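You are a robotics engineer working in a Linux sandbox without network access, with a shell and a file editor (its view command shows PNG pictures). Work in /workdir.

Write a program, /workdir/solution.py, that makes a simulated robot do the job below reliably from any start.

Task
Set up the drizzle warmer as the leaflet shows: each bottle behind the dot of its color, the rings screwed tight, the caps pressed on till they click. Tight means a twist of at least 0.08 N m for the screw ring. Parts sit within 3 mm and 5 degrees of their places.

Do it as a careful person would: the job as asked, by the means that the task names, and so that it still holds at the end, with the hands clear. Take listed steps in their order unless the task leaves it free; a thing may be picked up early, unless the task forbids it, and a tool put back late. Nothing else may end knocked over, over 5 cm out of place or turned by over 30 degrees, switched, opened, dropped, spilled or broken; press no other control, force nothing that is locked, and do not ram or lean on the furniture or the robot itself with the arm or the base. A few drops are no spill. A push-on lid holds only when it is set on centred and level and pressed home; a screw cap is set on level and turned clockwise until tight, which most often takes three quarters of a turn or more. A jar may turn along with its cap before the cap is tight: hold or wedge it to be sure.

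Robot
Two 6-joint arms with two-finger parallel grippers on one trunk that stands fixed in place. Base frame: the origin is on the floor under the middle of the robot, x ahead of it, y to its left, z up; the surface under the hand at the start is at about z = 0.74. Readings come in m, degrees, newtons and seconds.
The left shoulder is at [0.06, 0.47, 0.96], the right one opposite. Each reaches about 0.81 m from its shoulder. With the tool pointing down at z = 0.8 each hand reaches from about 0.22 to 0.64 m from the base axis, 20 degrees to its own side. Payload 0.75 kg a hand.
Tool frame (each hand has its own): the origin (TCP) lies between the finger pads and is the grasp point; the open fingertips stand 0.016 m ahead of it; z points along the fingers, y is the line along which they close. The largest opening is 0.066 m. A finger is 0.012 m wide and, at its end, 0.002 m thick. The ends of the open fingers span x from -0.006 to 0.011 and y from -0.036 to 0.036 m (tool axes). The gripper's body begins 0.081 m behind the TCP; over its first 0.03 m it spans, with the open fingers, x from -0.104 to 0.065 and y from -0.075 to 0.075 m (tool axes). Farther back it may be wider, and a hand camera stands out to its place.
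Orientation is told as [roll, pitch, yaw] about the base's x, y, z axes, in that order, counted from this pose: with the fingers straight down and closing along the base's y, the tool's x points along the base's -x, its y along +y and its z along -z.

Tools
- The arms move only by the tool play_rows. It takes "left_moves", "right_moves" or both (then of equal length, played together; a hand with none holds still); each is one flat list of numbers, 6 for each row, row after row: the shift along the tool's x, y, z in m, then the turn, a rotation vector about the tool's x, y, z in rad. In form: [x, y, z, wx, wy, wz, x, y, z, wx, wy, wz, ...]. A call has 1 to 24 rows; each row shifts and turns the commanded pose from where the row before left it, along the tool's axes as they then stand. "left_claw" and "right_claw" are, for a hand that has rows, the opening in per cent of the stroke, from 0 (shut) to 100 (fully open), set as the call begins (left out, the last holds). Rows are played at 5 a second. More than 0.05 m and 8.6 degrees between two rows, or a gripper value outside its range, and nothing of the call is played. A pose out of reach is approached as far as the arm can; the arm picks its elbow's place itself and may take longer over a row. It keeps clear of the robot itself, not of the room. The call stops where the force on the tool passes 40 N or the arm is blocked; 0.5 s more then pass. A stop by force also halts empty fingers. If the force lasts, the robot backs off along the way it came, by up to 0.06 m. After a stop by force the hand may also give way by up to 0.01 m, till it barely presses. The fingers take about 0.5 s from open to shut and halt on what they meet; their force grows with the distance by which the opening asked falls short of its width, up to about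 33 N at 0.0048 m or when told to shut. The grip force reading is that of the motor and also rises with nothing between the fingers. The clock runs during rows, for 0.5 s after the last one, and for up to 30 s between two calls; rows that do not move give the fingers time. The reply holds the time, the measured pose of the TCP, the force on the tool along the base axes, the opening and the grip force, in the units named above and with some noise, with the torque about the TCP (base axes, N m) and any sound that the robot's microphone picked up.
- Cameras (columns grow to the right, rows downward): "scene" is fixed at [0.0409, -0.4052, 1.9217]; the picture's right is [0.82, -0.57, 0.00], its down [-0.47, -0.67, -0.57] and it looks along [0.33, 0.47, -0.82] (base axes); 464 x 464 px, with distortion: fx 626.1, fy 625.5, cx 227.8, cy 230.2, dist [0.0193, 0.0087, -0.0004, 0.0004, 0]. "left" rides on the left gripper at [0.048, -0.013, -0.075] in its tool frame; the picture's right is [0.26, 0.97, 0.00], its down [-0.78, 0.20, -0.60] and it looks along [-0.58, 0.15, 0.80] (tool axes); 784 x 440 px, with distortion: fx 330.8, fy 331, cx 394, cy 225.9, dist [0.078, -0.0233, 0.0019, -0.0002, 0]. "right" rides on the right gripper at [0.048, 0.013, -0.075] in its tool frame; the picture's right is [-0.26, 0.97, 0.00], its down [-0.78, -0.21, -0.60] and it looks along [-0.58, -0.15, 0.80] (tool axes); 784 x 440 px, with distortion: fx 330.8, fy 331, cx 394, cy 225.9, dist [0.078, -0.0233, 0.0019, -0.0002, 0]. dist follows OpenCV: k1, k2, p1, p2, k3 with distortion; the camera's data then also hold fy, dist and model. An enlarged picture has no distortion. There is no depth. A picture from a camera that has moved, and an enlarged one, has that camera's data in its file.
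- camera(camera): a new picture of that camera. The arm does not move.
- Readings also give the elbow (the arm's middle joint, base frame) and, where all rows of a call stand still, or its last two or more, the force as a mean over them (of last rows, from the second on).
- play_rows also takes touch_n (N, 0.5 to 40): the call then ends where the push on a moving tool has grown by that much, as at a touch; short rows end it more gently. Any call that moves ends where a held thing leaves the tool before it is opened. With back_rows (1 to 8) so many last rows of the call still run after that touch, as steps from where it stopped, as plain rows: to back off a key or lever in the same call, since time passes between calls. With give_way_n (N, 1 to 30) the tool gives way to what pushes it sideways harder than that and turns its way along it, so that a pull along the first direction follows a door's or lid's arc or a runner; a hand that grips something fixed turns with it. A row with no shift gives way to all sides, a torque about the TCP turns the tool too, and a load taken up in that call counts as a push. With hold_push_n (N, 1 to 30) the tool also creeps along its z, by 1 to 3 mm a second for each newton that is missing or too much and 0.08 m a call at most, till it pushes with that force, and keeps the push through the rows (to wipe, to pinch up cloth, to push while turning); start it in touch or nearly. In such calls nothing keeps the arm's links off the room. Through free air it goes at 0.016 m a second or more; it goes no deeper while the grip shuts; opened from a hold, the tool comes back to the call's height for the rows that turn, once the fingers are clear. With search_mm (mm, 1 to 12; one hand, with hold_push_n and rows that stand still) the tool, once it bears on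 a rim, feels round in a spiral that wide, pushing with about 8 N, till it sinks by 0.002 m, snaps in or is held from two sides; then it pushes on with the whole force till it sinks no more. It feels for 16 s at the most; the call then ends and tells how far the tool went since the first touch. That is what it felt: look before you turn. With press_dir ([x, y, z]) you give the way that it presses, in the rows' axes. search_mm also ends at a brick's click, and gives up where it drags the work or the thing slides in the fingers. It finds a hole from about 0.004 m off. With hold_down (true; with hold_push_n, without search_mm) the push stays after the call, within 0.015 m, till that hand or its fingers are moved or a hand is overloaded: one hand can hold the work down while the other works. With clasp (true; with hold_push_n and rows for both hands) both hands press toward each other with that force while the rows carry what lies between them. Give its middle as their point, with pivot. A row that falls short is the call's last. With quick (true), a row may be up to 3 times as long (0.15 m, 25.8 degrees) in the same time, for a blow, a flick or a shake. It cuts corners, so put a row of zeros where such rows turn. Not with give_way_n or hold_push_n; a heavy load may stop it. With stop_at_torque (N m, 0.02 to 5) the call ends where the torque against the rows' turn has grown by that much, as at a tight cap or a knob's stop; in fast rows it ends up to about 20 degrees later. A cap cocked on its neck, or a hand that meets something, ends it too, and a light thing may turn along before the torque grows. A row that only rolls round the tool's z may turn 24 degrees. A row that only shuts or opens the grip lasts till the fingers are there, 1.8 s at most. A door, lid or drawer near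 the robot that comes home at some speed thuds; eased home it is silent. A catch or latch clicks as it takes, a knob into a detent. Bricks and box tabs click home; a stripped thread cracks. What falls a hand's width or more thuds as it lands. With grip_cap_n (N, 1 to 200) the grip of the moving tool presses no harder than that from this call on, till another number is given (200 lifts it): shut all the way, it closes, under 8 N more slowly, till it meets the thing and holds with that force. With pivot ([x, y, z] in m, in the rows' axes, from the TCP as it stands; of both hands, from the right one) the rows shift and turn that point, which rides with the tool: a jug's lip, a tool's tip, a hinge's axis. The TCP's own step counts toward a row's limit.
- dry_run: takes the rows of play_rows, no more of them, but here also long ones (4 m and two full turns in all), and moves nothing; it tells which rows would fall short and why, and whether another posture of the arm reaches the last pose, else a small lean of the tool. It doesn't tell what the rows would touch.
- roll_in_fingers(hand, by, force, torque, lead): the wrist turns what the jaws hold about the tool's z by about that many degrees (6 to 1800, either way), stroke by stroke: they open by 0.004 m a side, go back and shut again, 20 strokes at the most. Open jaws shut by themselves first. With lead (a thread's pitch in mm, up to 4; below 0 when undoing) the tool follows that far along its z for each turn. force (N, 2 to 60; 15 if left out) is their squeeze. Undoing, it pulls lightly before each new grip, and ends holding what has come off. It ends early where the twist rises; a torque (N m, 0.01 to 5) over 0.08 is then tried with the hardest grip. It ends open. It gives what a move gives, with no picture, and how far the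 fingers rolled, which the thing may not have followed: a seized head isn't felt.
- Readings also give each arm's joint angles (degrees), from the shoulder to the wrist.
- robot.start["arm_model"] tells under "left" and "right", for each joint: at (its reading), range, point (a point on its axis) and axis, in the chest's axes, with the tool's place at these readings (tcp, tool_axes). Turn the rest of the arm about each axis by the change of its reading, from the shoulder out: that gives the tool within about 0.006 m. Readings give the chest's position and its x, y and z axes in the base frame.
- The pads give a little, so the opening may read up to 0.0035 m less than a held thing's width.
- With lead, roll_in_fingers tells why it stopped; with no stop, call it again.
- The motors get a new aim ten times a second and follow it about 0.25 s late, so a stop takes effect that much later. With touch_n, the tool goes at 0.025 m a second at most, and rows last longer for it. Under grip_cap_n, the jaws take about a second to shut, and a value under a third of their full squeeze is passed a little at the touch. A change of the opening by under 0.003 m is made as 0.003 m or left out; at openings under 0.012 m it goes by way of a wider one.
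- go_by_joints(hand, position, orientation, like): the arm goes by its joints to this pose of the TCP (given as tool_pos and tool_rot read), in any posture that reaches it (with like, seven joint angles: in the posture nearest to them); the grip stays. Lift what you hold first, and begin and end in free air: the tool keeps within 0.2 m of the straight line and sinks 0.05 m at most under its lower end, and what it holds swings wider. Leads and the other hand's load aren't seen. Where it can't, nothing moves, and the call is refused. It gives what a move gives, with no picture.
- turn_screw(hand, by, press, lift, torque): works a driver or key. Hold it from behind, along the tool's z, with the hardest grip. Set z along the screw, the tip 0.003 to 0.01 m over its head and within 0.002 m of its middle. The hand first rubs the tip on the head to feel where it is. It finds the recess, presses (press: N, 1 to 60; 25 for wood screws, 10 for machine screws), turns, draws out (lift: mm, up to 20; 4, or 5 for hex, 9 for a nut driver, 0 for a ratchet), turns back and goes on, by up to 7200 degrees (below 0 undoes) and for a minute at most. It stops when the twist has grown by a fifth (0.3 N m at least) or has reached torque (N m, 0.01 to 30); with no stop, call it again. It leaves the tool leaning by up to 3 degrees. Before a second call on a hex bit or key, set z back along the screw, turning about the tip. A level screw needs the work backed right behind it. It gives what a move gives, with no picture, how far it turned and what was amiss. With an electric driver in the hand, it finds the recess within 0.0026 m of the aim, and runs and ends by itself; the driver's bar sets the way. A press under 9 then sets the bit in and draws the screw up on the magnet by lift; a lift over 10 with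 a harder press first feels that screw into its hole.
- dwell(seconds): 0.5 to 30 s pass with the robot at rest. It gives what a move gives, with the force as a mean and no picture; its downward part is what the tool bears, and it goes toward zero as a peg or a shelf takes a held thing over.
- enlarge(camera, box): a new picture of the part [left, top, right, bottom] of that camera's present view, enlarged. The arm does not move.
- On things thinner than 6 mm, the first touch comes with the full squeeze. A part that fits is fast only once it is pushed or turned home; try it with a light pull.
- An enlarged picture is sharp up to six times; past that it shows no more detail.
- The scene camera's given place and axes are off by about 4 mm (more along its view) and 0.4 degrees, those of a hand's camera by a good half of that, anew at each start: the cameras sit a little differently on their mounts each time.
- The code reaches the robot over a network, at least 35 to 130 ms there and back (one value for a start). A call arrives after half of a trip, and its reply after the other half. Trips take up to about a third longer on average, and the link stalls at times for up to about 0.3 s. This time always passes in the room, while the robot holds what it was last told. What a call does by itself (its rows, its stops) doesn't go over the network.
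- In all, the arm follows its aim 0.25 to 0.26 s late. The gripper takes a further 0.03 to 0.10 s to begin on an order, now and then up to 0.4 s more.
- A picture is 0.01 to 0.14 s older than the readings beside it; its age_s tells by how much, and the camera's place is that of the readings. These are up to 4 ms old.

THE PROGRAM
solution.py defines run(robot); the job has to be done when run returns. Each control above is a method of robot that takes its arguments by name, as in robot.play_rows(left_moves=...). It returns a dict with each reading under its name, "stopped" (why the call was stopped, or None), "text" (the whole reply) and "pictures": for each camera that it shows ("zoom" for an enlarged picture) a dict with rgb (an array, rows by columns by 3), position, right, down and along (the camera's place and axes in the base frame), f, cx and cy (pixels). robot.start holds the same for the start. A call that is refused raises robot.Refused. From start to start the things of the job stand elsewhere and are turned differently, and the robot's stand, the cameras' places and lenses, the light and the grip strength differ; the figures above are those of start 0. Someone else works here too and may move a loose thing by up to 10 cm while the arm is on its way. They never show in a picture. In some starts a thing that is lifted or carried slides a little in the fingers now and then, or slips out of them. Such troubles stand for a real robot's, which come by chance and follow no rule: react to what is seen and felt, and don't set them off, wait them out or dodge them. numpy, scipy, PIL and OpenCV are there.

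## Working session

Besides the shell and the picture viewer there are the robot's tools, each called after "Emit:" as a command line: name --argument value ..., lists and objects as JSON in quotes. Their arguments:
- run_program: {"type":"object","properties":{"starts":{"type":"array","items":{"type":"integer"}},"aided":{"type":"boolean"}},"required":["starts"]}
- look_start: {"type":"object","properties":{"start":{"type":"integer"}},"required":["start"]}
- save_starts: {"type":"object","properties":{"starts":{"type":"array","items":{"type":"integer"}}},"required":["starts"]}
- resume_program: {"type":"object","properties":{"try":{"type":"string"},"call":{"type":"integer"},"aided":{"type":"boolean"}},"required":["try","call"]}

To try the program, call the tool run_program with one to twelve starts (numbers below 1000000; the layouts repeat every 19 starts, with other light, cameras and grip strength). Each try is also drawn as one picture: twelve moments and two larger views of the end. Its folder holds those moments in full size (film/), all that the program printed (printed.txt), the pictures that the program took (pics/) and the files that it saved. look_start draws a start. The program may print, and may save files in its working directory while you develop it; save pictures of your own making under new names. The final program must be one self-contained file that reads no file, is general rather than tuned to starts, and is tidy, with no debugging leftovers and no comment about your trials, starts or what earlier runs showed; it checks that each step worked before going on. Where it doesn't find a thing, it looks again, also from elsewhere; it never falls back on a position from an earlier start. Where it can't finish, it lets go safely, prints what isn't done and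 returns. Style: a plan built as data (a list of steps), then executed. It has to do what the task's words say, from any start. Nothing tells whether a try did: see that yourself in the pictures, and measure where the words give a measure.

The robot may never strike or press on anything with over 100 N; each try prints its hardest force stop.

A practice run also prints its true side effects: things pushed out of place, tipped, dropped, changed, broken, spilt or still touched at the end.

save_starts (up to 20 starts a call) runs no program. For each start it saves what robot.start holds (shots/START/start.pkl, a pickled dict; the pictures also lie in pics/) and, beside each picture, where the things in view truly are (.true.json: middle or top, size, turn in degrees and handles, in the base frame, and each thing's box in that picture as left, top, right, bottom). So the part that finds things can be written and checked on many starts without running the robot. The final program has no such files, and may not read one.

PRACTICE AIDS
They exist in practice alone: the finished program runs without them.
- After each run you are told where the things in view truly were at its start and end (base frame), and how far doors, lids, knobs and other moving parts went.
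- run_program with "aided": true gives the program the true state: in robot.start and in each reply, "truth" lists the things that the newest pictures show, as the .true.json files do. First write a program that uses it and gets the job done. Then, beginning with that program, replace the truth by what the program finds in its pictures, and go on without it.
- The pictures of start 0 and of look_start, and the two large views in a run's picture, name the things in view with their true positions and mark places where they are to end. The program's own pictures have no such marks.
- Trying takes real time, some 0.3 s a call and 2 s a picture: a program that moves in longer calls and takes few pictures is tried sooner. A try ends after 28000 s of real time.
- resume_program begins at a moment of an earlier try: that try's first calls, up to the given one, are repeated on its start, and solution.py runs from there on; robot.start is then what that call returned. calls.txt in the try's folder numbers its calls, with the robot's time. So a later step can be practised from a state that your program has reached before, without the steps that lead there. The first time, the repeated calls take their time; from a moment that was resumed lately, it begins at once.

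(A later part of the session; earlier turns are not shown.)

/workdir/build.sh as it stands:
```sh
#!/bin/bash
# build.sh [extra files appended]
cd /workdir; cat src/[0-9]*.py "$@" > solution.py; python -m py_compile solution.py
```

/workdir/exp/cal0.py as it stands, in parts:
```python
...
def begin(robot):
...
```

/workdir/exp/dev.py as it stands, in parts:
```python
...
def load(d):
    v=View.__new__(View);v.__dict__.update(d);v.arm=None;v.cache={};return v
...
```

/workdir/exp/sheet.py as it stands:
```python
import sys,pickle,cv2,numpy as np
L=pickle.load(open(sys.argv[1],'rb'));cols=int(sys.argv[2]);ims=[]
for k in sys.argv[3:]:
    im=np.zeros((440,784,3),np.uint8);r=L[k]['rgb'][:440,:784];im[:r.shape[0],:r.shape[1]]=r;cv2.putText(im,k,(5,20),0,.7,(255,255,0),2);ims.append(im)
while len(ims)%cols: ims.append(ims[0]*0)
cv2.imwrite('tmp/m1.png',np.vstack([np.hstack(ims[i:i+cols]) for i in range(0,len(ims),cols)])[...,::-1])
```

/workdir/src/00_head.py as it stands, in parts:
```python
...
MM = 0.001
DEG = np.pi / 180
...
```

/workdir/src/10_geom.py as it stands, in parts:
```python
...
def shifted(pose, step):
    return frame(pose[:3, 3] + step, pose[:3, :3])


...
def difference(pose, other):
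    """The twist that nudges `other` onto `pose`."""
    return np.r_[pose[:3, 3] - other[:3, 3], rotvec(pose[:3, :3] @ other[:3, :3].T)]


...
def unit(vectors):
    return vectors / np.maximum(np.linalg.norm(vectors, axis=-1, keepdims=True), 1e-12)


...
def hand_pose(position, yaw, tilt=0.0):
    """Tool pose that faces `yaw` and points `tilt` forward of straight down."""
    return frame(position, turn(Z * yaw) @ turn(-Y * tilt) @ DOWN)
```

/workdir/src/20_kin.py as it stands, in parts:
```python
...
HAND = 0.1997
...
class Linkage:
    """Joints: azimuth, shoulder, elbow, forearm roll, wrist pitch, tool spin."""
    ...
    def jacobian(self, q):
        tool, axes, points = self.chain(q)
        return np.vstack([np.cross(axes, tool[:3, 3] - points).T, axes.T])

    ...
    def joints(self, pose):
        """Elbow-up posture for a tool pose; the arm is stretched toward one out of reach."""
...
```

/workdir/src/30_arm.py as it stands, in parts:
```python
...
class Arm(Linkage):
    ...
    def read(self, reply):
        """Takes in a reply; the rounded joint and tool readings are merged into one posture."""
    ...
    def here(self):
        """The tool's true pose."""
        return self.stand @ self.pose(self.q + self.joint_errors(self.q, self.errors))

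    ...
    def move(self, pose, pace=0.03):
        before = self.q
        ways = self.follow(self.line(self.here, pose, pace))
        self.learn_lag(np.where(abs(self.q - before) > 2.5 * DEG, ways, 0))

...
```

View /workdir/tmp/m1.png

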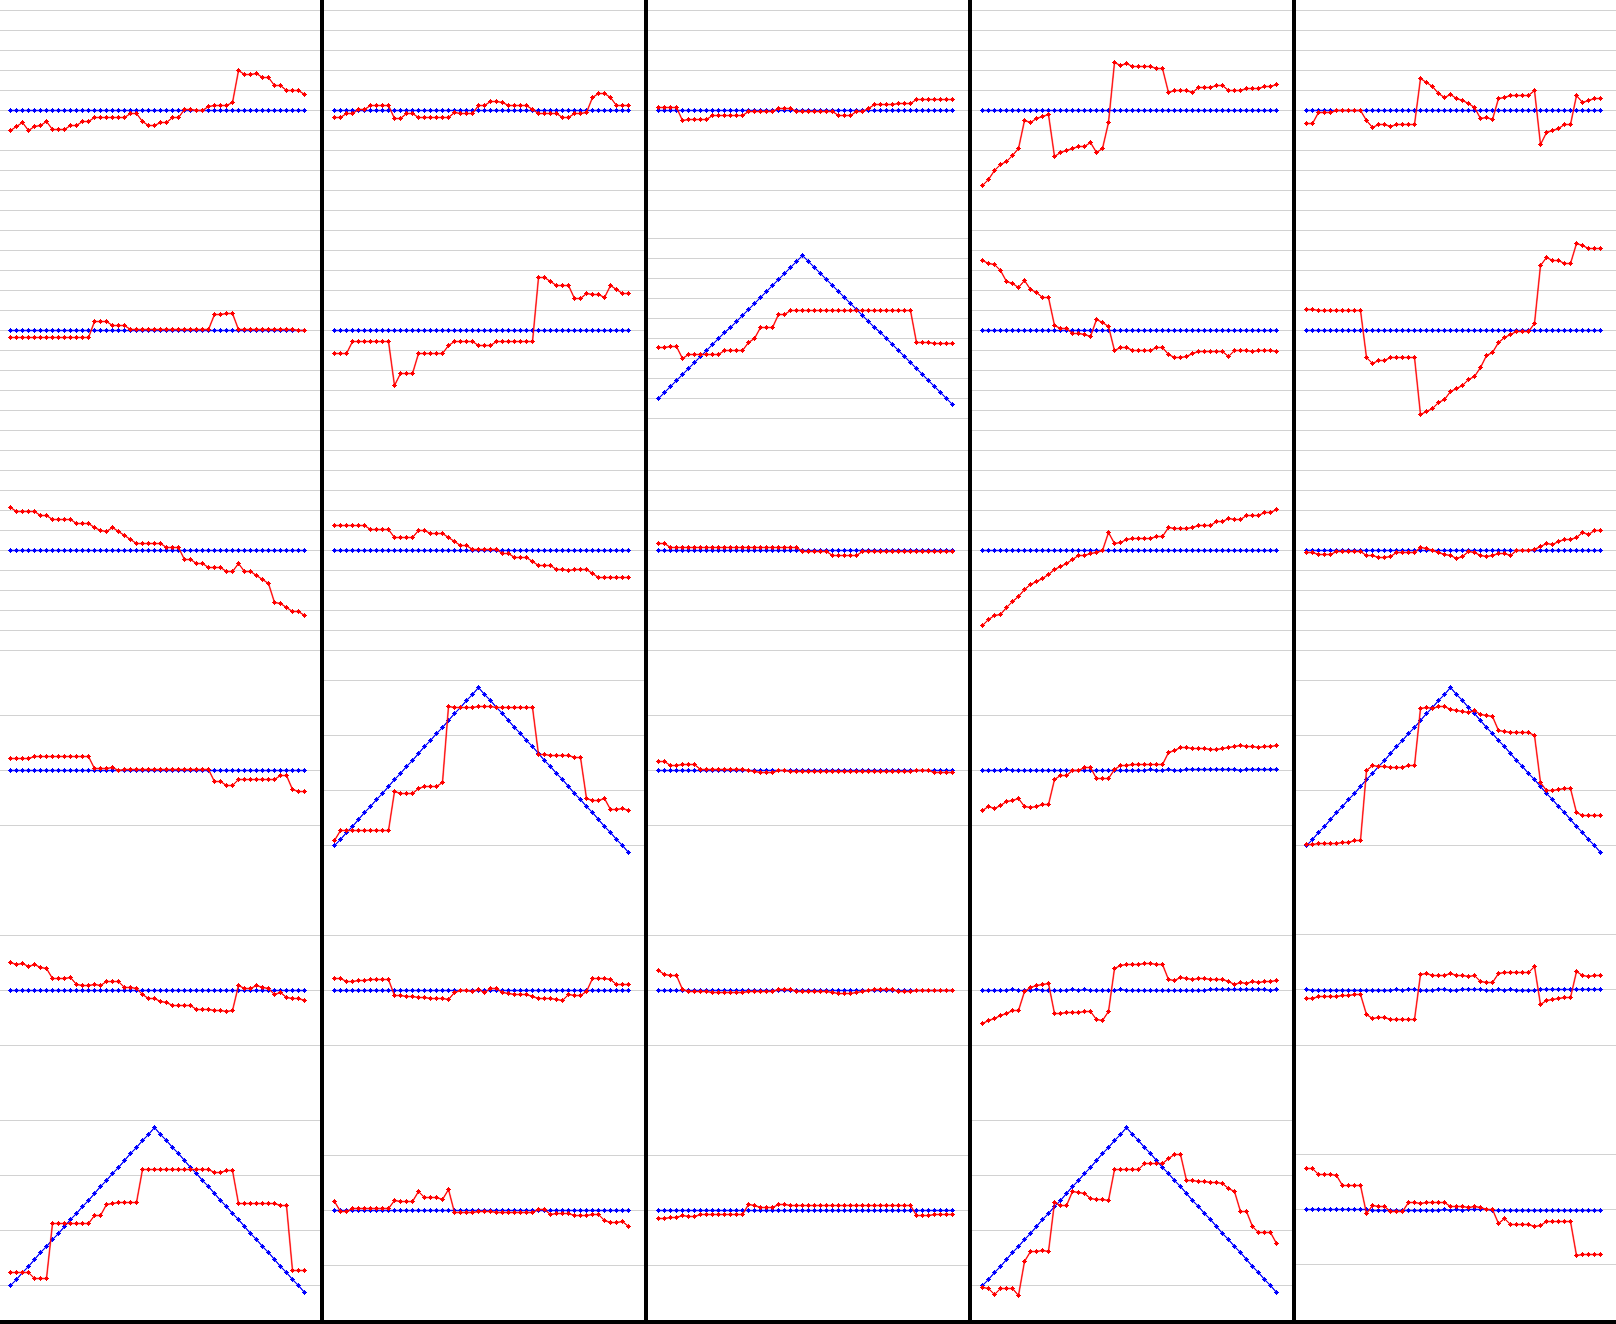

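```bash
cd /workdir && cat > exp/h4.py <<'E'
exec(open('/workdir/exp/dev.py').read())
L=pickle.load(open('runs/012_start0/log.pkl','rb'));K=Linkage([.06,.47,.96])
for tag in [(0,3),(0,1)]:
  S=[l for l in L if l[0]==tag];q0=S[0][3]
  for i,l in enumerate(S): print(i,(K.joints(l[1])-q0)/DEG,(l[3]-q0)/DEG,K.jacobian(l[3]).T@np.r_[l[4],l[5]])
E
python exp/h4.py
```

```text
0 [ 0.08 -1.01 -0.32  0.05  0.00 -0.14] [ 0.00  0.00  0.00  0.00  0.00  0.00] [-0.56 -0.23 -2.66 -0.13 -1.45  0.06]
1 [ 0.11 -1.01 -0.32 -0.01  0.00 -0.09] [ 0.05  0.00  0.00 -0.10  0.00 -0.01] [-0.00 -0.15 -2.34  0.02 -1.28 -0.03]
2 [ 0.14 -1.01 -0.32 -0.08  0.00 -0.04] [ 0.05 -0.04  0.05 -0.10 -0.04 -0.01] [ 0.02 -0.39 -2.72  0.12 -1.42  0.02]
3 [ 0.17 -1.01 -0.32 -0.14  0.00  0.01] [ 0.09 -0.04  0.05 -0.10 -0.04  0.06] [-0.10  0.00 -2.06  0.01 -1.44 -0.01]
4 [ 0.20 -1.01 -0.32 -0.20  0.00  0.06] [ 0.09 -0.05  0.07 -0.10 -0.03  0.06] [-0.34  0.36 -1.67 -0.09 -1.28 -0.01]
5 [ 0.23 -1.01 -0.32 -0.27  0.00  0.11] [ 0.09 -0.05  0.07 -0.10 -0.03  0.06] [ 0.00  0.47 -1.53  0.05 -1.25 -0.00]
6 [ 0.26 -1.01 -0.32 -0.33  0.00  0.16] [ 0.09 -0.07  0.08 -0.10 -0.02  0.06] [-0.08  0.26 -1.46  0.08 -1.09 -0.00]
7 [ 0.29 -1.01 -0.32 -0.39  0.01  0.21] [ 0.09 -0.07  0.08 -0.10 -0.02  0.06] [-0.26  0.22 -0.86 -0.04 -0.53 -0.01]
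8 [ 0.32 -1.01 -0.32 -0.46  0.01  0.27] [ 0.09 -0.07  0.08 -0.10 -0.02  0.06] [-0.17  0.06 -1.04  0.00 -0.61  0.02]
9 [ 0.35 -1.01 -0.32 -0.52  0.01  0.32] [ 0.09 -0.07  0.08 -0.10 -0.02  0.06] [-0.12  0.20 -0.62 -0.02 -0.39 -0.00]
10 [ 0.38 -1.01 -0.32 -0.58  0.01  0.37] [ 0.11 -0.11  0.10 -0.47 -0.13  0.28] [ 0.10 -0.34 -2.59  0.11 -1.35 -0.01]
11 [ 0.42 -1.01 -0.32 -0.65  0.01  0.42] [ 0.15 -0.11  0.10 -0.45 -0.13  0.30] [-0.08 -0.18 -2.07  0.07 -1.09  0.00]
12 [ 0.45 -1.01 -0.32 -0.71  0.01  0.47] [ 0.15 -0.14  0.13 -0.45 -0.16  0.30] [-0.21 -0.05 -2.10 -0.03 -1.20  0.02]
13 [ 0.48 -1.01 -0.32 -0.77  0.01  0.52] [ 0.15 -0.14  0.13 -0.45 -0.16  0.30] [-0.05 -0.29 -2.11  0.05 -1.09  0.02]
14 [ 0.51 -1.01 -0.32 -0.84  0.01  0.57] [ 0.24 -0.12  0.14 -0.50 -0.20  0.50] [ 0.00  0.57 -0.03  0.10 -0.55  0.00]
15 [ 0.54 -1.00 -0.32 -0.90  0.01  0.62] [ 0.25 -0.12  0.14 -0.52 -0.20  0.46] [ 0.01 -0.26 -0.70  0.09 -0.57  0.03]
16 [ 0.57 -1.00 -0.32 -0.96  0.01  0.68] [ 0.25 -0.13  0.14 -0.52 -0.19  0.46] [-0.35  0.58 -0.05 -0.05 -0.50  0.04]
17 [ 0.60 -1.00 -0.32 -1.03  0.01  0.73] [ 0.25 -0.13  0.14 -0.52 -0.19  0.46] [ 0.17  0.10 -0.66  0.16 -0.67  0.03]
18 [ 0.63 -1.00 -0.32 -1.09  0.01  0.78] [ 0.27 -0.13  0.14 -0.56 -0.19  0.48] [-0.87  0.34 -0.17 -0.35 -0.46  0.02]
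19 [ 0.66 -1.00 -0.32 -1.15  0.01  0.83] [ 0.65 -0.14  0.14 -1.27 -0.17  1.18] [-0.36  0.80  1.00 -0.11  0.09 -0.03]
20 [ 0.69 -1.00 -0.32 -1.22  0.02  0.88] [ 0.66 -0.12  0.10 -1.27 -0.08  0.99] [ 0.50  0.91  1.25  0.27  0.22  0.00]
21 [ 0.72 -1.00 -0.32 -1.28  0.02  0.93] [ 0.66 -0.12  0.07 -1.27 -0.05  0.99] [ 0.16  0.73  0.77  0.08 -0.05  0.04]
22 [ 0.75 -1.00 -0.32 -1.34  0.02  0.98] [ 0.66 -0.12  0.07 -1.27 -0.05  0.99] [-0.28  0.66  0.46 -0.11 -0.21  0.02]
23 [ 0.78 -1.00 -0.32 -1.41  0.02  1.03] [ 0.66 -0.13  0.07 -1.27 -0.04  0.99] [-0.23  0.76  0.55 -0.10 -0.18  0.00]
24 [ 0.81 -1.00 -0.32 -1.47  0.02  1.09] [ 0.65 -0.15  0.09 -1.27 -0.03  0.98] [-0.02  0.56  0.43 -0.05 -0.17 -0.01]
25 [ 0.78 -1.00 -0.32 -1.41  0.02  1.03] [ 0.65 -0.17  0.12 -1.27 -0.06  0.98] [ 0.14  0.01 -0.82  0.07 -0.52  0.02]
26 [ 0.75 -1.00 -0.32 -1.34  0.02  0.98] [ 0.65 -0.16  0.11 -1.27 -0.02  0.98] [ 0.28  0.01 -1.13  0.12 -0.72 -0.01]
27 [ 0.72 -1.00 -0.32 -1.28  0.02  0.93] [ 0.66 -0.16  0.11 -1.27 -0.02  0.99] [ 0.15  0.52  0.81  0.09  0.06  0.01]
28 [ 0.69 -1.00 -0.32 -1.22  0.02  0.88] [ 0.66 -0.19  0.12 -1.27 -0.05  0.99] [-0.02  1.05  1.01 -0.02 -0.10  0.03]
29 [ 0.66 -1.00 -0.32 -1.15  0.01  0.83] [ 0.66 -0.18  0.11 -1.27 -0.05  0.99] [-0.07  0.39  0.72 -0.01  0.05  0.04]
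30 [ 0.63 -1.00 -0.32 -1.09  0.01  0.78] [ 0.66 -0.19  0.11 -1.27 -0.04  0.99] [-0.16  0.31  0.46 -0.05  0.15  0.04]
31 [ 0.60 -1.00 -0.32 -1.03  0.01  0.73] [ 0.66 -0.19  0.11 -1.27 -0.04  0.99] [-0.22  0.00  0.08 -0.09  0.02 -0.01]
32 [ 0.57 -1.00 -0.32 -0.96  0.01  0.68] [ 0.66 -0.19  0.11 -1.27 -0.04  0.99] [ 0.13  0.02  0.38  0.07  0.22 -0.01]
33 [ 0.54 -1.00 -0.32 -0.90  0.01  0.62] [ 0.66 -0.19  0.09 -1.27 -0.04  0.99] [-0.09  0.29  0.34 -0.02  0.07  0.01]
34 [ 0.51 -1.01 -0.32 -0.84  0.01  0.57] [ 0.67 -0.19  0.06 -0.81 -0.04  0.87] [ 0.37  0.49  0.13  0.08 -0.35 -0.01]
35 [ 0.48 -1.01 -0.32 -0.77  0.01  0.52] [ 0.67 -0.19  0.06 -0.81 -0.04  0.87] [-0.22  0.04 -0.20 -0.20 -0.34 -0.00]
36 [ 0.45 -1.01 -0.32 -0.71  0.01  0.47] [ 0.65 -0.19  0.06 -0.80 -0.04  0.81] [ 0.15  0.19  1.40 -0.03  0.57 -0.02]
37 [ 0.42 -1.01 -0.32 -0.65  0.01  0.42] [ 0.64 -0.20  0.06 -0.81 -0.03  0.80] [ 0.15  0.63  1.81  0.02  0.68  0.02]
38 [ 0.38 -1.01 -0.32 -0.58  0.01  0.37] [ 0.64 -0.19  0.04 -0.81 -0.04  0.80] [-0.02  0.24  0.28 -0.14 -0.12 -0.01]
39 [ 0.35 -1.01 -0.32 -0.52  0.01  0.32] [ 0.64 -0.16 -0.01 -0.81  0.03  0.80] [ 0.29  0.53  0.55  0.06 -0.07 -0.01]
40 [ 0.32 -1.01 -0.32 -0.46  0.01  0.27] [ 0.59 -0.18  0.03 -0.79  0.01  0.72] [-0.11 -0.21 -0.86 -0.19 -0.63 -0.05]
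41 [ 0.29 -1.01 -0.32 -0.39  0.01  0.21] [ 0.59 -0.18  0.03 -0.79  0.01  0.72] [ 0.24  0.19  0.01  0.04 -0.28 -0.00]
42 [ 0.26 -1.01 -0.32 -0.33  0.00  0.16] [ 0.41 -0.17  0.01 -0.40  0.04  0.42] [ 0.02  0.48  0.22 -0.12 -0.30 -0.02]
43 [ 0.23 -1.01 -0.32 -0.27  0.00  0.11] [ 0.40 -0.17 -0.01 -0.38  0.18  0.41] [ 0.23  0.67  0.58  0.05 -0.22  0.05]
44 [ 0.20 -1.01 -0.32 -0.20  0.00  0.06] [ 0.40 -0.19 -0.00 -0.38  0.19  0.41] [-0.15  0.44  0.75 -0.17  0.06 -0.04]
45 [ 0.17 -1.01 -0.32 -0.14  0.00  0.01] [ 0.40 -0.19 -0.00 -0.40  0.19  0.36] [-0.03  0.20  0.64 -0.12  0.26 -0.01]
46 [ 0.14 -1.01 -0.32 -0.08  0.00 -0.04] [ 0.39 -0.18 -0.02 -0.29  0.19  0.29] [ 0.39  0.26  0.19  0.08  0.28  0.00]
47 [ 0.11 -1.01 -0.32 -0.01  0.00 -0.09] [ 0.38 -0.17 -0.02 -0.29  0.14  0.29] [ 0.09  0.04 -0.52 -0.00 -0.13  0.02]
48 [ 0.08 -1.01 -0.32  0.05  0.00 -0.14] [ 0.37 -0.17 -0.02 -0.30  0.14  0.28] [ 0.26  0.35 -0.44 -0.01 -0.22 -0.03]
49 [ 0.05 -1.01 -0.32  0.11  0.00 -0.20] [ 0.36 -0.17 -0.02 -0.28  0.14  0.22] [ 0.22  0.19 -0.59 -0.01 -0.28 -0.03]
0 [-0.28 -0.83 -0.29  0.40 -0.14 -0.39] [ 0.00  0.00  0.00  0.00  0.00  0.00] [ 0.26 -0.40 -0.70  0.01 -0.04 -0.03]
1 [-0.25 -0.83 -0.29  0.40 -0.14 -0.37] [-0.00 -0.02  0.03  0.00 -0.04 -0.00] [ 0.22 -0.19 -0.65  0.07 -0.17  0.01]
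2 [-0.23 -0.83 -0.29  0.40 -0.14 -0.35] [-0.02 -0.03  0.02  0.04 -0.03 -0.02] [ 0.13  0.13 -0.50 -0.03 -0.21 -0.02]
3 [-0.21 -0.83 -0.29  0.40 -0.14 -0.33] [-0.02 -0.03  0.02  0.04 -0.03 -0.02] [ 0.08  0.27 -0.21 -0.05 -0.10  0.00]
4 [-0.19 -0.83 -0.29  0.40 -0.14 -0.30] [-0.05 -0.05  0.05  0.02 -0.17 -0.03] [ 0.19 -0.38 -1.20  0.00 -0.39 -0.04]
5 [-0.17 -0.83 -0.29  0.40 -0.14 -0.28] [-0.04 -0.07  0.07  0.03 -0.19 -0.02] [ 0.24  0.06  0.08  0.07  0.04 -0.01]
6 [-0.14 -0.83 -0.29  0.40 -0.14 -0.26] [-0.04 -0.07  0.07  0.03 -0.19 -0.02] [ 0.11 -0.09  0.34  0.02  0.28  0.01]
7 [-0.12 -0.83 -0.29  0.40 -0.14 -0.24] [-0.06 -0.07  0.07  0.07 -0.19 -0.04] [ 0.06 -0.10 -0.92 -0.09 -0.53 -0.06]
8 [-0.10 -0.83 -0.29  0.40 -0.14 -0.22] [-0.06 -0.07  0.07  0.07 -0.19 -0.04] [-0.02  0.23 -0.60 -0.12 -0.46 -0.02]
9 [-0.08 -0.83 -0.29  0.40 -0.14 -0.19] [-0.06 -0.09  0.10  0.07 -0.21 -0.04] [-0.06 -0.45 -1.37 -0.10 -0.71 -0.02]
10 [-0.06 -0.83 -0.29  0.40 -0.14 -0.17] [-0.06 -0.09  0.10  0.07 -0.21 -0.04] [-0.23 -0.61 -1.24 -0.20 -0.53  0.00]
11 [-0.03 -0.83 -0.29  0.40 -0.14 -0.15] [-0.05 -0.09  0.10  0.07 -0.21 -0.04] [-0.29  0.14  0.23 -0.22  0.10 -0.02]
12 [-0.01 -0.83 -0.29  0.40 -0.14 -0.13] [-0.05 -0.09  0.10  0.07 -0.21 -0.04] [ 0.30  0.14  0.10  0.04  0.02 -0.03]
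13 [ 0.01 -0.83 -0.29  0.40 -0.14 -0.11] [-0.05 -0.09  0.10  0.07 -0.21 -0.04] [ 0.16 -0.30 -1.33  0.01 -0.74 -0.05]
14 [ 0.03 -0.83 -0.29  0.40 -0.14 -0.08] [-0.05 -0.09  0.10  0.07 -0.21 -0.04] [-0.08 -0.12 -1.06 -0.08 -0.63  0.00]
15 [ 0.05 -0.83 -0.29  0.40 -0.14 -0.06] [-0.03 -0.10  0.12  0.08 -0.20  0.07] [-0.33  0.18 -0.07 -0.28 -0.14 -0.06]
16 [ 0.08 -0.83 -0.29  0.40 -0.14 -0.04] [-0.01 -0.10  0.12  0.09 -0.20  0.08] [ 0.07 -0.10 -0.48 -0.03 -0.28 -0.03]
17 [ 0.10 -0.83 -0.29  0.40 -0.14 -0.02] [ 0.02 -0.10  0.12  0.11 -0.20  0.09] [-0.39 -0.42 -1.20 -0.26 -0.53 -0.04]
18 [ 0.12 -0.83 -0.30  0.40 -0.14  0.00] [ 0.02 -0.10  0.12  0.11 -0.20  0.09] [-0.02 -0.10 -1.04 -0.10 -0.61 -0.06]
19 [ 0.14 -0.83 -0.30  0.40 -0.14  0.03] [ 0.02 -0.10  0.12  0.11 -0.20  0.09] [-0.13 -0.43 -1.13 -0.12 -0.52 -0.03]
20 [ 0.16 -0.83 -0.30  0.40 -0.14  0.05] [ 0.08 -0.11  0.13  0.09 -0.19  0.17] [ 0.10 -0.04 -0.20 -0.04 -0.11 -0.02]
21 [ 0.19 -0.83 -0.30  0.40 -0.14  0.07] [ 0.08 -0.11  0.13  0.09 -0.19  0.17] [-0.20  0.08 -0.26 -0.21 -0.20 -0.07]
22 [ 0.21 -0.83 -0.30  0.40 -0.13  0.09] [ 0.09 -0.11  0.13  0.09 -0.19  0.18] [-0.22 -0.08  0.03 -0.15  0.05 -0.01]
23 [ 0.23 -0.83 -0.30  0.40 -0.13  0.11] [ 0.09 -0.10  0.12  0.09 -0.20  0.18] [-0.11 -0.03  0.19 -0.14  0.14 -0.04]
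24 [ 0.25 -0.83 -0.30  0.40 -0.13  0.14] [ 0.09 -0.11  0.11  0.09 -0.19  0.18] [ 0.09  0.38  0.32 -0.06 -0.01 -0.05]
25 [ 0.23 -0.83 -0.30  0.40 -0.13  0.11] [ 0.09 -0.11  0.11  0.09 -0.19  0.18] [-0.01  0.47  0.30 -0.07 -0.05 -0.03]
26 [ 0.21 -0.83 -0.30  0.40 -0.13  0.09] [ 0.09 -0.11  0.11  0.09 -0.19  0.18] [-0.10  0.16  0.44 -0.15  0.21 -0.05]
27 [ 0.19 -0.83 -0.30  0.40 -0.14  0.07] [ 0.09 -0.11  0.11  0.09 -0.19  0.18] [ 0.06  0.04  0.03 -0.09 -0.00 -0.06]
28 [ 0.16 -0.83 -0.30  0.40 -0.14  0.05] [ 0.09 -0.11  0.11  0.09 -0.19  0.18] [ 0.29 -0.25 -0.42  0.09 -0.20 -0.02]
29 [ 0.14 -0.83 -0.30  0.40 -0.14  0.03] [ 0.09 -0.12  0.11  0.09 -0.18  0.18] [-0.14 -0.01  0.13 -0.15  0.08 -0.01]
30 [ 0.12 -0.83 -0.30  0.40 -0.14  0.00] [ 0.09 -0.11  0.09  0.09 -0.19  0.18] [ 0.09  0.07  0.19 -0.01  0.08 -0.05]
31 [ 0.10 -0.83 -0.29  0.40 -0.14 -0.02] [ 0.09 -0.11  0.09  0.09 -0.19  0.18] [ 0.27 -0.17 -0.04  0.10  0.04  0.00]
32 [ 0.08 -0.83 -0.29  0.40 -0.14 -0.04] [ 0.09 -0.11  0.09  0.09 -0.19  0.18] [-0.08  0.20  0.20 -0.07  0.04  0.00]
33 [ 0.05 -0.83 -0.29  0.40 -0.14 -0.06] [ 0.09 -0.12  0.11  0.09 -0.18  0.18] [ 0.16 -0.54 -1.96 -0.00 -1.00 -0.01]
34 [ 0.03 -0.83 -0.29  0.40 -0.14 -0.08] [ 0.09 -0.11  0.11  0.09 -0.19  0.18] [-0.13 -0.02 -1.59 -0.11 -1.03 -0.03]
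35 [ 0.01 -0.83 -0.29  0.40 -0.14 -0.11] [ 0.09 -0.12  0.13  0.09 -0.19  0.18] [ 0.12 -0.54 -2.00  0.02 -1.05 -0.01]
36 [-0.01 -0.83 -0.29  0.40 -0.14 -0.13] [ 0.09 -0.13  0.14  0.09 -0.18  0.18] [-0.01  0.03 -0.79 -0.01 -0.56  0.04]
37 [-0.03 -0.83 -0.29  0.40 -0.14 -0.15] [ 0.09 -0.13  0.14  0.09 -0.18  0.18] [ 0.02  0.30 -0.34 -0.05 -0.40 -0.02]
38 [-0.06 -0.83 -0.29  0.40 -0.14 -0.17] [ 0.09 -0.13  0.14  0.09 -0.18  0.18] [ 0.37 -0.12 -0.66  0.17 -0.37  0.01]
39 [-0.08 -0.83 -0.29  0.40 -0.14 -0.19] [ 0.09 -0.13  0.14  0.09 -0.18  0.18] [ 0.14 -0.07 -0.25 -0.01 -0.12 -0.02]
40 [-0.10 -0.83 -0.29  0.40 -0.14 -0.22] [ 0.09 -0.15  0.16  0.09 -0.21  0.18] [ 0.17 -0.35 -0.80  0.05 -0.35 -0.02]
41 [-0.12 -0.83 -0.29  0.40 -0.14 -0.24] [ 0.09 -0.15  0.16  0.09 -0.21  0.18] [ 0.12 -0.22 -0.91  0.05 -0.50 -0.01]
42 [-0.14 -0.83 -0.29  0.40 -0.14 -0.26] [ 0.09 -0.15  0.16  0.09 -0.21  0.18] [ 0.02 -0.07 -0.62 -0.03 -0.36 -0.02]
43 [-0.17 -0.83 -0.29  0.40 -0.14 -0.28] [-0.03 -0.16  0.18  0.08 -0.20 -0.03] [-0.17  0.26 -0.25 -0.10 -0.29  0.01]
44 [-0.19 -0.83 -0.29  0.40 -0.14 -0.30] [-0.03 -0.16  0.18  0.08 -0.20 -0.03] [ 0.03  0.12 -0.37 -0.03 -0.29 -0.03]
45 [-0.21 -0.83 -0.29  0.40 -0.14 -0.33] [-0.03 -0.16  0.18  0.08 -0.20 -0.03] [ 0.14  0.22 -0.59 -0.00 -0.49 -0.03]
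46 [-0.23 -0.83 -0.29  0.40 -0.14 -0.35] [-0.04 -0.16  0.18  0.10 -0.20 -0.03] [-0.17 -0.06 -0.76 -0.09 -0.48  0.01]
47 [-0.25 -0.83 -0.29  0.40 -0.14 -0.37] [-0.04 -0.16  0.18  0.10 -0.20 -0.03] [-0.10  0.28  0.72 -0.09  0.34 -0.01]
48 [-0.28 -0.83 -0.29  0.40 -0.14 -0.39] [-0.04 -0.16  0.18  0.10 -0.20 -0.03] [-0.33 -0.08 -0.78 -0.17 -0.50  0.02]
49 [-0.30 -0.83 -0.29  0.40 -0.14 -0.41] [-0.04 -0.16  0.18  0.10 -0.20 -0.03] [ 0.08 -0.03 -0.51  0.03 -0.34  0.03]
```

```bash
cd /workdir
python exp/sheet.py runs/011_start0/log.pkl 2 l1 l3 lh1 lh2 lh3 lh4
```

```text
(no output)
```

View /workdir/tmp/m1.png

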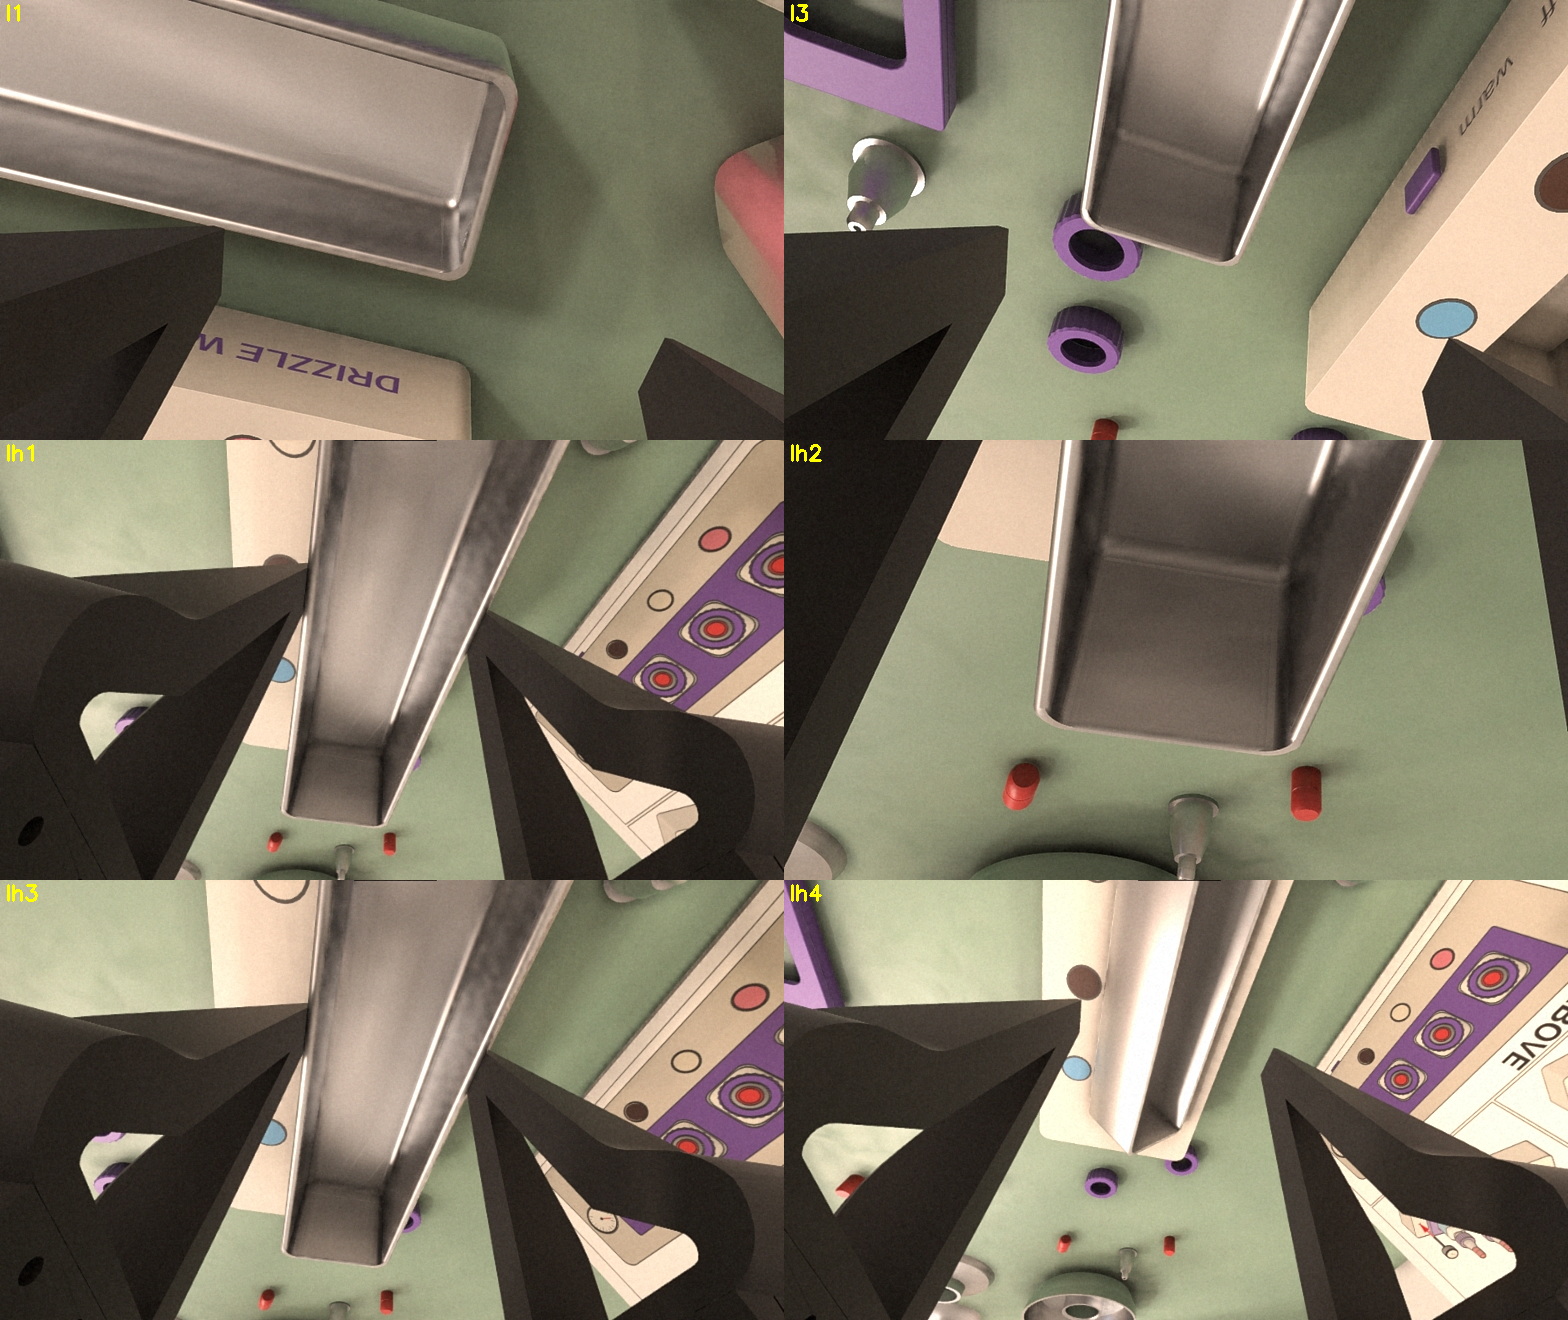

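```bash
cd /workdir && cat > exp/x_q.py <<'E'
def run(robot):
    L,R=begin(robot);rng=np.random.default_rng(1)
    def slide(step,shares):
        P=L.aim;rows=np.diff(np.r_[0,shares])[:,None]*np.r_[step@P[:3,:3],0,0,0]
        L.read(robot.play_rows(left_moves=rows.ravel().tolist()));L.aim=shifted(P,step);L.aim_joints=L.joints(L.aim)
    for p,yaw,tilt in (([.5,.33,.9],-90,0),([.58,.2,.92],-27,12),([.36,.4,.88],-10,0)):
      for name,lat,shares in (('A',2.5,(.5,.2,0)),('B',2.5,(.4,0)),('C',1.5,(.6,.3,.1,0))):
        out=[]
        for k in range(6):
            P=hand_pose(p+rng.normal(size=3)*.004,(yaw+rng.normal())*DEG,tilt*DEG)
            rad=unit((P[:3,3]-HAND*P[:3,2]-L.shoulder)*[1,1,0]);tan=np.cross(Z,rad);off=(Z*9+rad*lat+tan*lat)*MM
            L.move(shifted(P,3*off));L.move(shifted(P,off));e=[]
            err=lambda s:np.array([rad,tan,Z])@(L.here[:3,3]-P[:3,3]-s*off)/MM
            e.append(err(1))
            for s in shares:
                slide(P[:3,3]+s*off-L.here[:3,3],(.6,.9,1));e.append(err(s))
            slide(-Z*3*MM,(.5,1));e.append(err(0)+Z*3)
            out.append(np.r_[np.concatenate([e[0],e[-2],e[-1]]),difference(L.here,P)[3:]/DEG])
        print(p,name,'\n',np.mean(out,0),'\n',np.std(out,0))
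    print(L.lag_fit/DEG)
E
./build.sh exp/cal0.py exp/x_q.py
```

```text
(no output)
```

Emit:
run_program --starts '[0]' --aided true

```text
start 0: the program ran to its end; ended at 387 s after 326 calls; force stops 0; side effects: none; picture: runs/013_start0/film.png
truly, at the start (base frame, m): drizzle warmer middle [0.533, 0.28, 0.765], turned -90.0 degrees; warmer liner middle [0.406, 0.298, 0.763], turned 91.0 degrees; warmer cover middle [0.308, 0.291, 0.746], turned -91.0 degrees; pink candy bottle middle [0.397, 0.503, 0.795], turned -53.0 degrees; piping nozzle middle [0.581, -0.103, 0.756], turned -163.0 degrees; white candy bottle middle [0.336, 0.449, 0.795], turned 175.0 degrees; piping nozzle middle [0.366, -0.089, 0.756], turned -1.0 degrees; chocolate bottle middle [0.438, 0.562, 0.795], turned -93.0 degrees; piping nozzle middle [0.634, 0.34, 0.756], turned 118.0 degrees; blue candy bottle middle [0.306, 0.578, 0.795], turned -100.0 degrees; piping nozzle middle [0.311, 0.139, 0.756], turned 145.0 degrees; candy thermometer middle [0.43, 0.65, 0.749], turned 52.0 degrees; screw ring middle [0.393, 0.077, 0.747], turned -114.0 degrees; tip cap middle [0.414, -0.004, 0.749], turned -55.0 degrees; screw ring middle [0.389, 0.142, 0.747], turned -68.0 degrees; tip cap middle [0.295, -0.022, 0.749], turned -92.0 degrees
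truly, at the end (base frame, m): drizzle warmer middle [0.533, 0.28, 0.765], turned -90.0 degrees; warmer liner middle [0.406, 0.298, 0.763], turned 91.0 degrees; warmer cover middle [0.308, 0.291, 0.746], turned -91.0 degrees; pink candy bottle middle [0.397, 0.503, 0.795], turned -53.0 degrees; piping nozzle middle [0.581, -0.103, 0.756], turned -163.0 degrees; white candy bottle middle [0.336, 0.449, 0.795], turned 175.0 degrees; piping nozzle middle [0.366, -0.089, 0.756], turned -1.0 degrees; chocolate bottle middle [0.438, 0.562, 0.795], turned -93.0 degrees; piping nozzle middle [0.634, 0.34, 0.756], turned 118.0 degrees; blue candy bottle middle [0.306, 0.578, 0.795], turned -100.0 degrees; piping nozzle middle [0.311, 0.139, 0.756], turned 145.0 degrees; candy thermometer middle [0.43, 0.65, 0.749], turned 52.0 degrees; screw ring middle [0.393, 0.077, 0.747], turned -114.0 degrees; tip cap middle [0.414, -0.004, 0.749], turned -55.0 degrees; screw ring middle [0.389, 0.142, 0.747], turned -68.0 degrees; tip cap middle [0.295, -0.022, 0.749], turned -92.0 degrees
[0.5, 0.33, 0.9] A 
 [ 0.03  0.11 -0.22 -0.39  0.01 -0.2  -0.4  -0.15  1.24 -0.01 -0.04 -0.02] 
 [0.33 0.58 1.35 0.61 0.42 1.32 0.54 0.45 1.35 0.12 0.37 0.07]
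[0.5, 0.33, 0.9] B 
 [-0.26  0.39 -1.15  0.11  0.01  0.91  0.27 -0.12  2.17  0.01 -0.05 -0.13] 
 [0.42 1.09 1.22 0.23 0.48 1.05 0.35 0.61 1.16 0.12 0.22 0.14]
[0.5, 0.33, 0.9] C 
 [-0.26  0.85 -0.92  0.1  -0.2  -0.27  0.25 -0.18 -0.02  0.06  0.21 -0.21] 
 [0.76 0.47 0.37 0.27 0.23 0.51 0.5  0.19 1.02 0.06 0.1  0.1 ]
[0.58, 0.2, 0.92] A 
 [-0.08 -0.22  3.24 -0.31 -0.18  0.14 -0.32 -0.25  1.27 -0.21 -0.38 -0.28] 
 [0.35 0.42 0.5  0.3  0.33 0.85 0.62 0.37 2.06 0.06 0.15 0.11]
[0.58, 0.2, 0.92] B 
 [-0.15 -0.42  2.72 -0.52 -0.01 -0.17 -0.77 -0.31  0.28 -0.16 -0.31 -0.27] 
 [0.25 0.58 0.73 0.26 0.41 0.56 0.29 0.51 0.74 0.05 0.08 0.13]
[0.58, 0.2, 0.92] C 
 [-0.34  0.4  -0.16 -0.3  -0.15 -0.23 -0.09 -0.32  1.22 -0.18 -0.25 -0.14] 
 [0.56 0.73 2.75 0.43 0.44 2.02 0.72 0.45 2.85 0.13 0.3  0.13]
[0.36, 0.4, 0.88] A 
 [ 0.55  1.58 -1.4   0.09  0.09 -0.13  0.52  0.08  0.21 -0.09  0.02 -0.11] 
 [0.45 0.59 0.48 0.48 0.29 0.19 0.52 0.3  0.27 0.08 0.12 0.19]
[0.36, 0.4, 0.88] B 
 [-0.14  2.7  -1.01  0.06 -0.05  0.12  0.07 -0.3   0.21 -0.14 -0.02 -0.17] 
 [0.38 0.65 0.23 0.49 0.35 0.25 0.47 0.48 0.35 0.04 0.1  0.18]
[0.36, 0.4, 0.88] C 
 [-0.2   2.11 -1.29 -0.37 -0.18 -0.18  0.42 -0.24  0.54 -0.1   0.05 -0.2 ] 
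 [0.55 0.43 0.63 0.32 0.31 0.38 0.48 0.29 0.45 0.04 0.12 0.07]
[[-0.17  0.    0.09  0.  ]
 [-0.12 -0.11  0.23  0.06]
 [-0.09 -0.08  0.18  0.08]
 [-0.   -0.    0.1   0.  ]
 [ 0.06 -0.02  0.24  0.02]
 [-0.11  0.    0.13  0.  ]]
```

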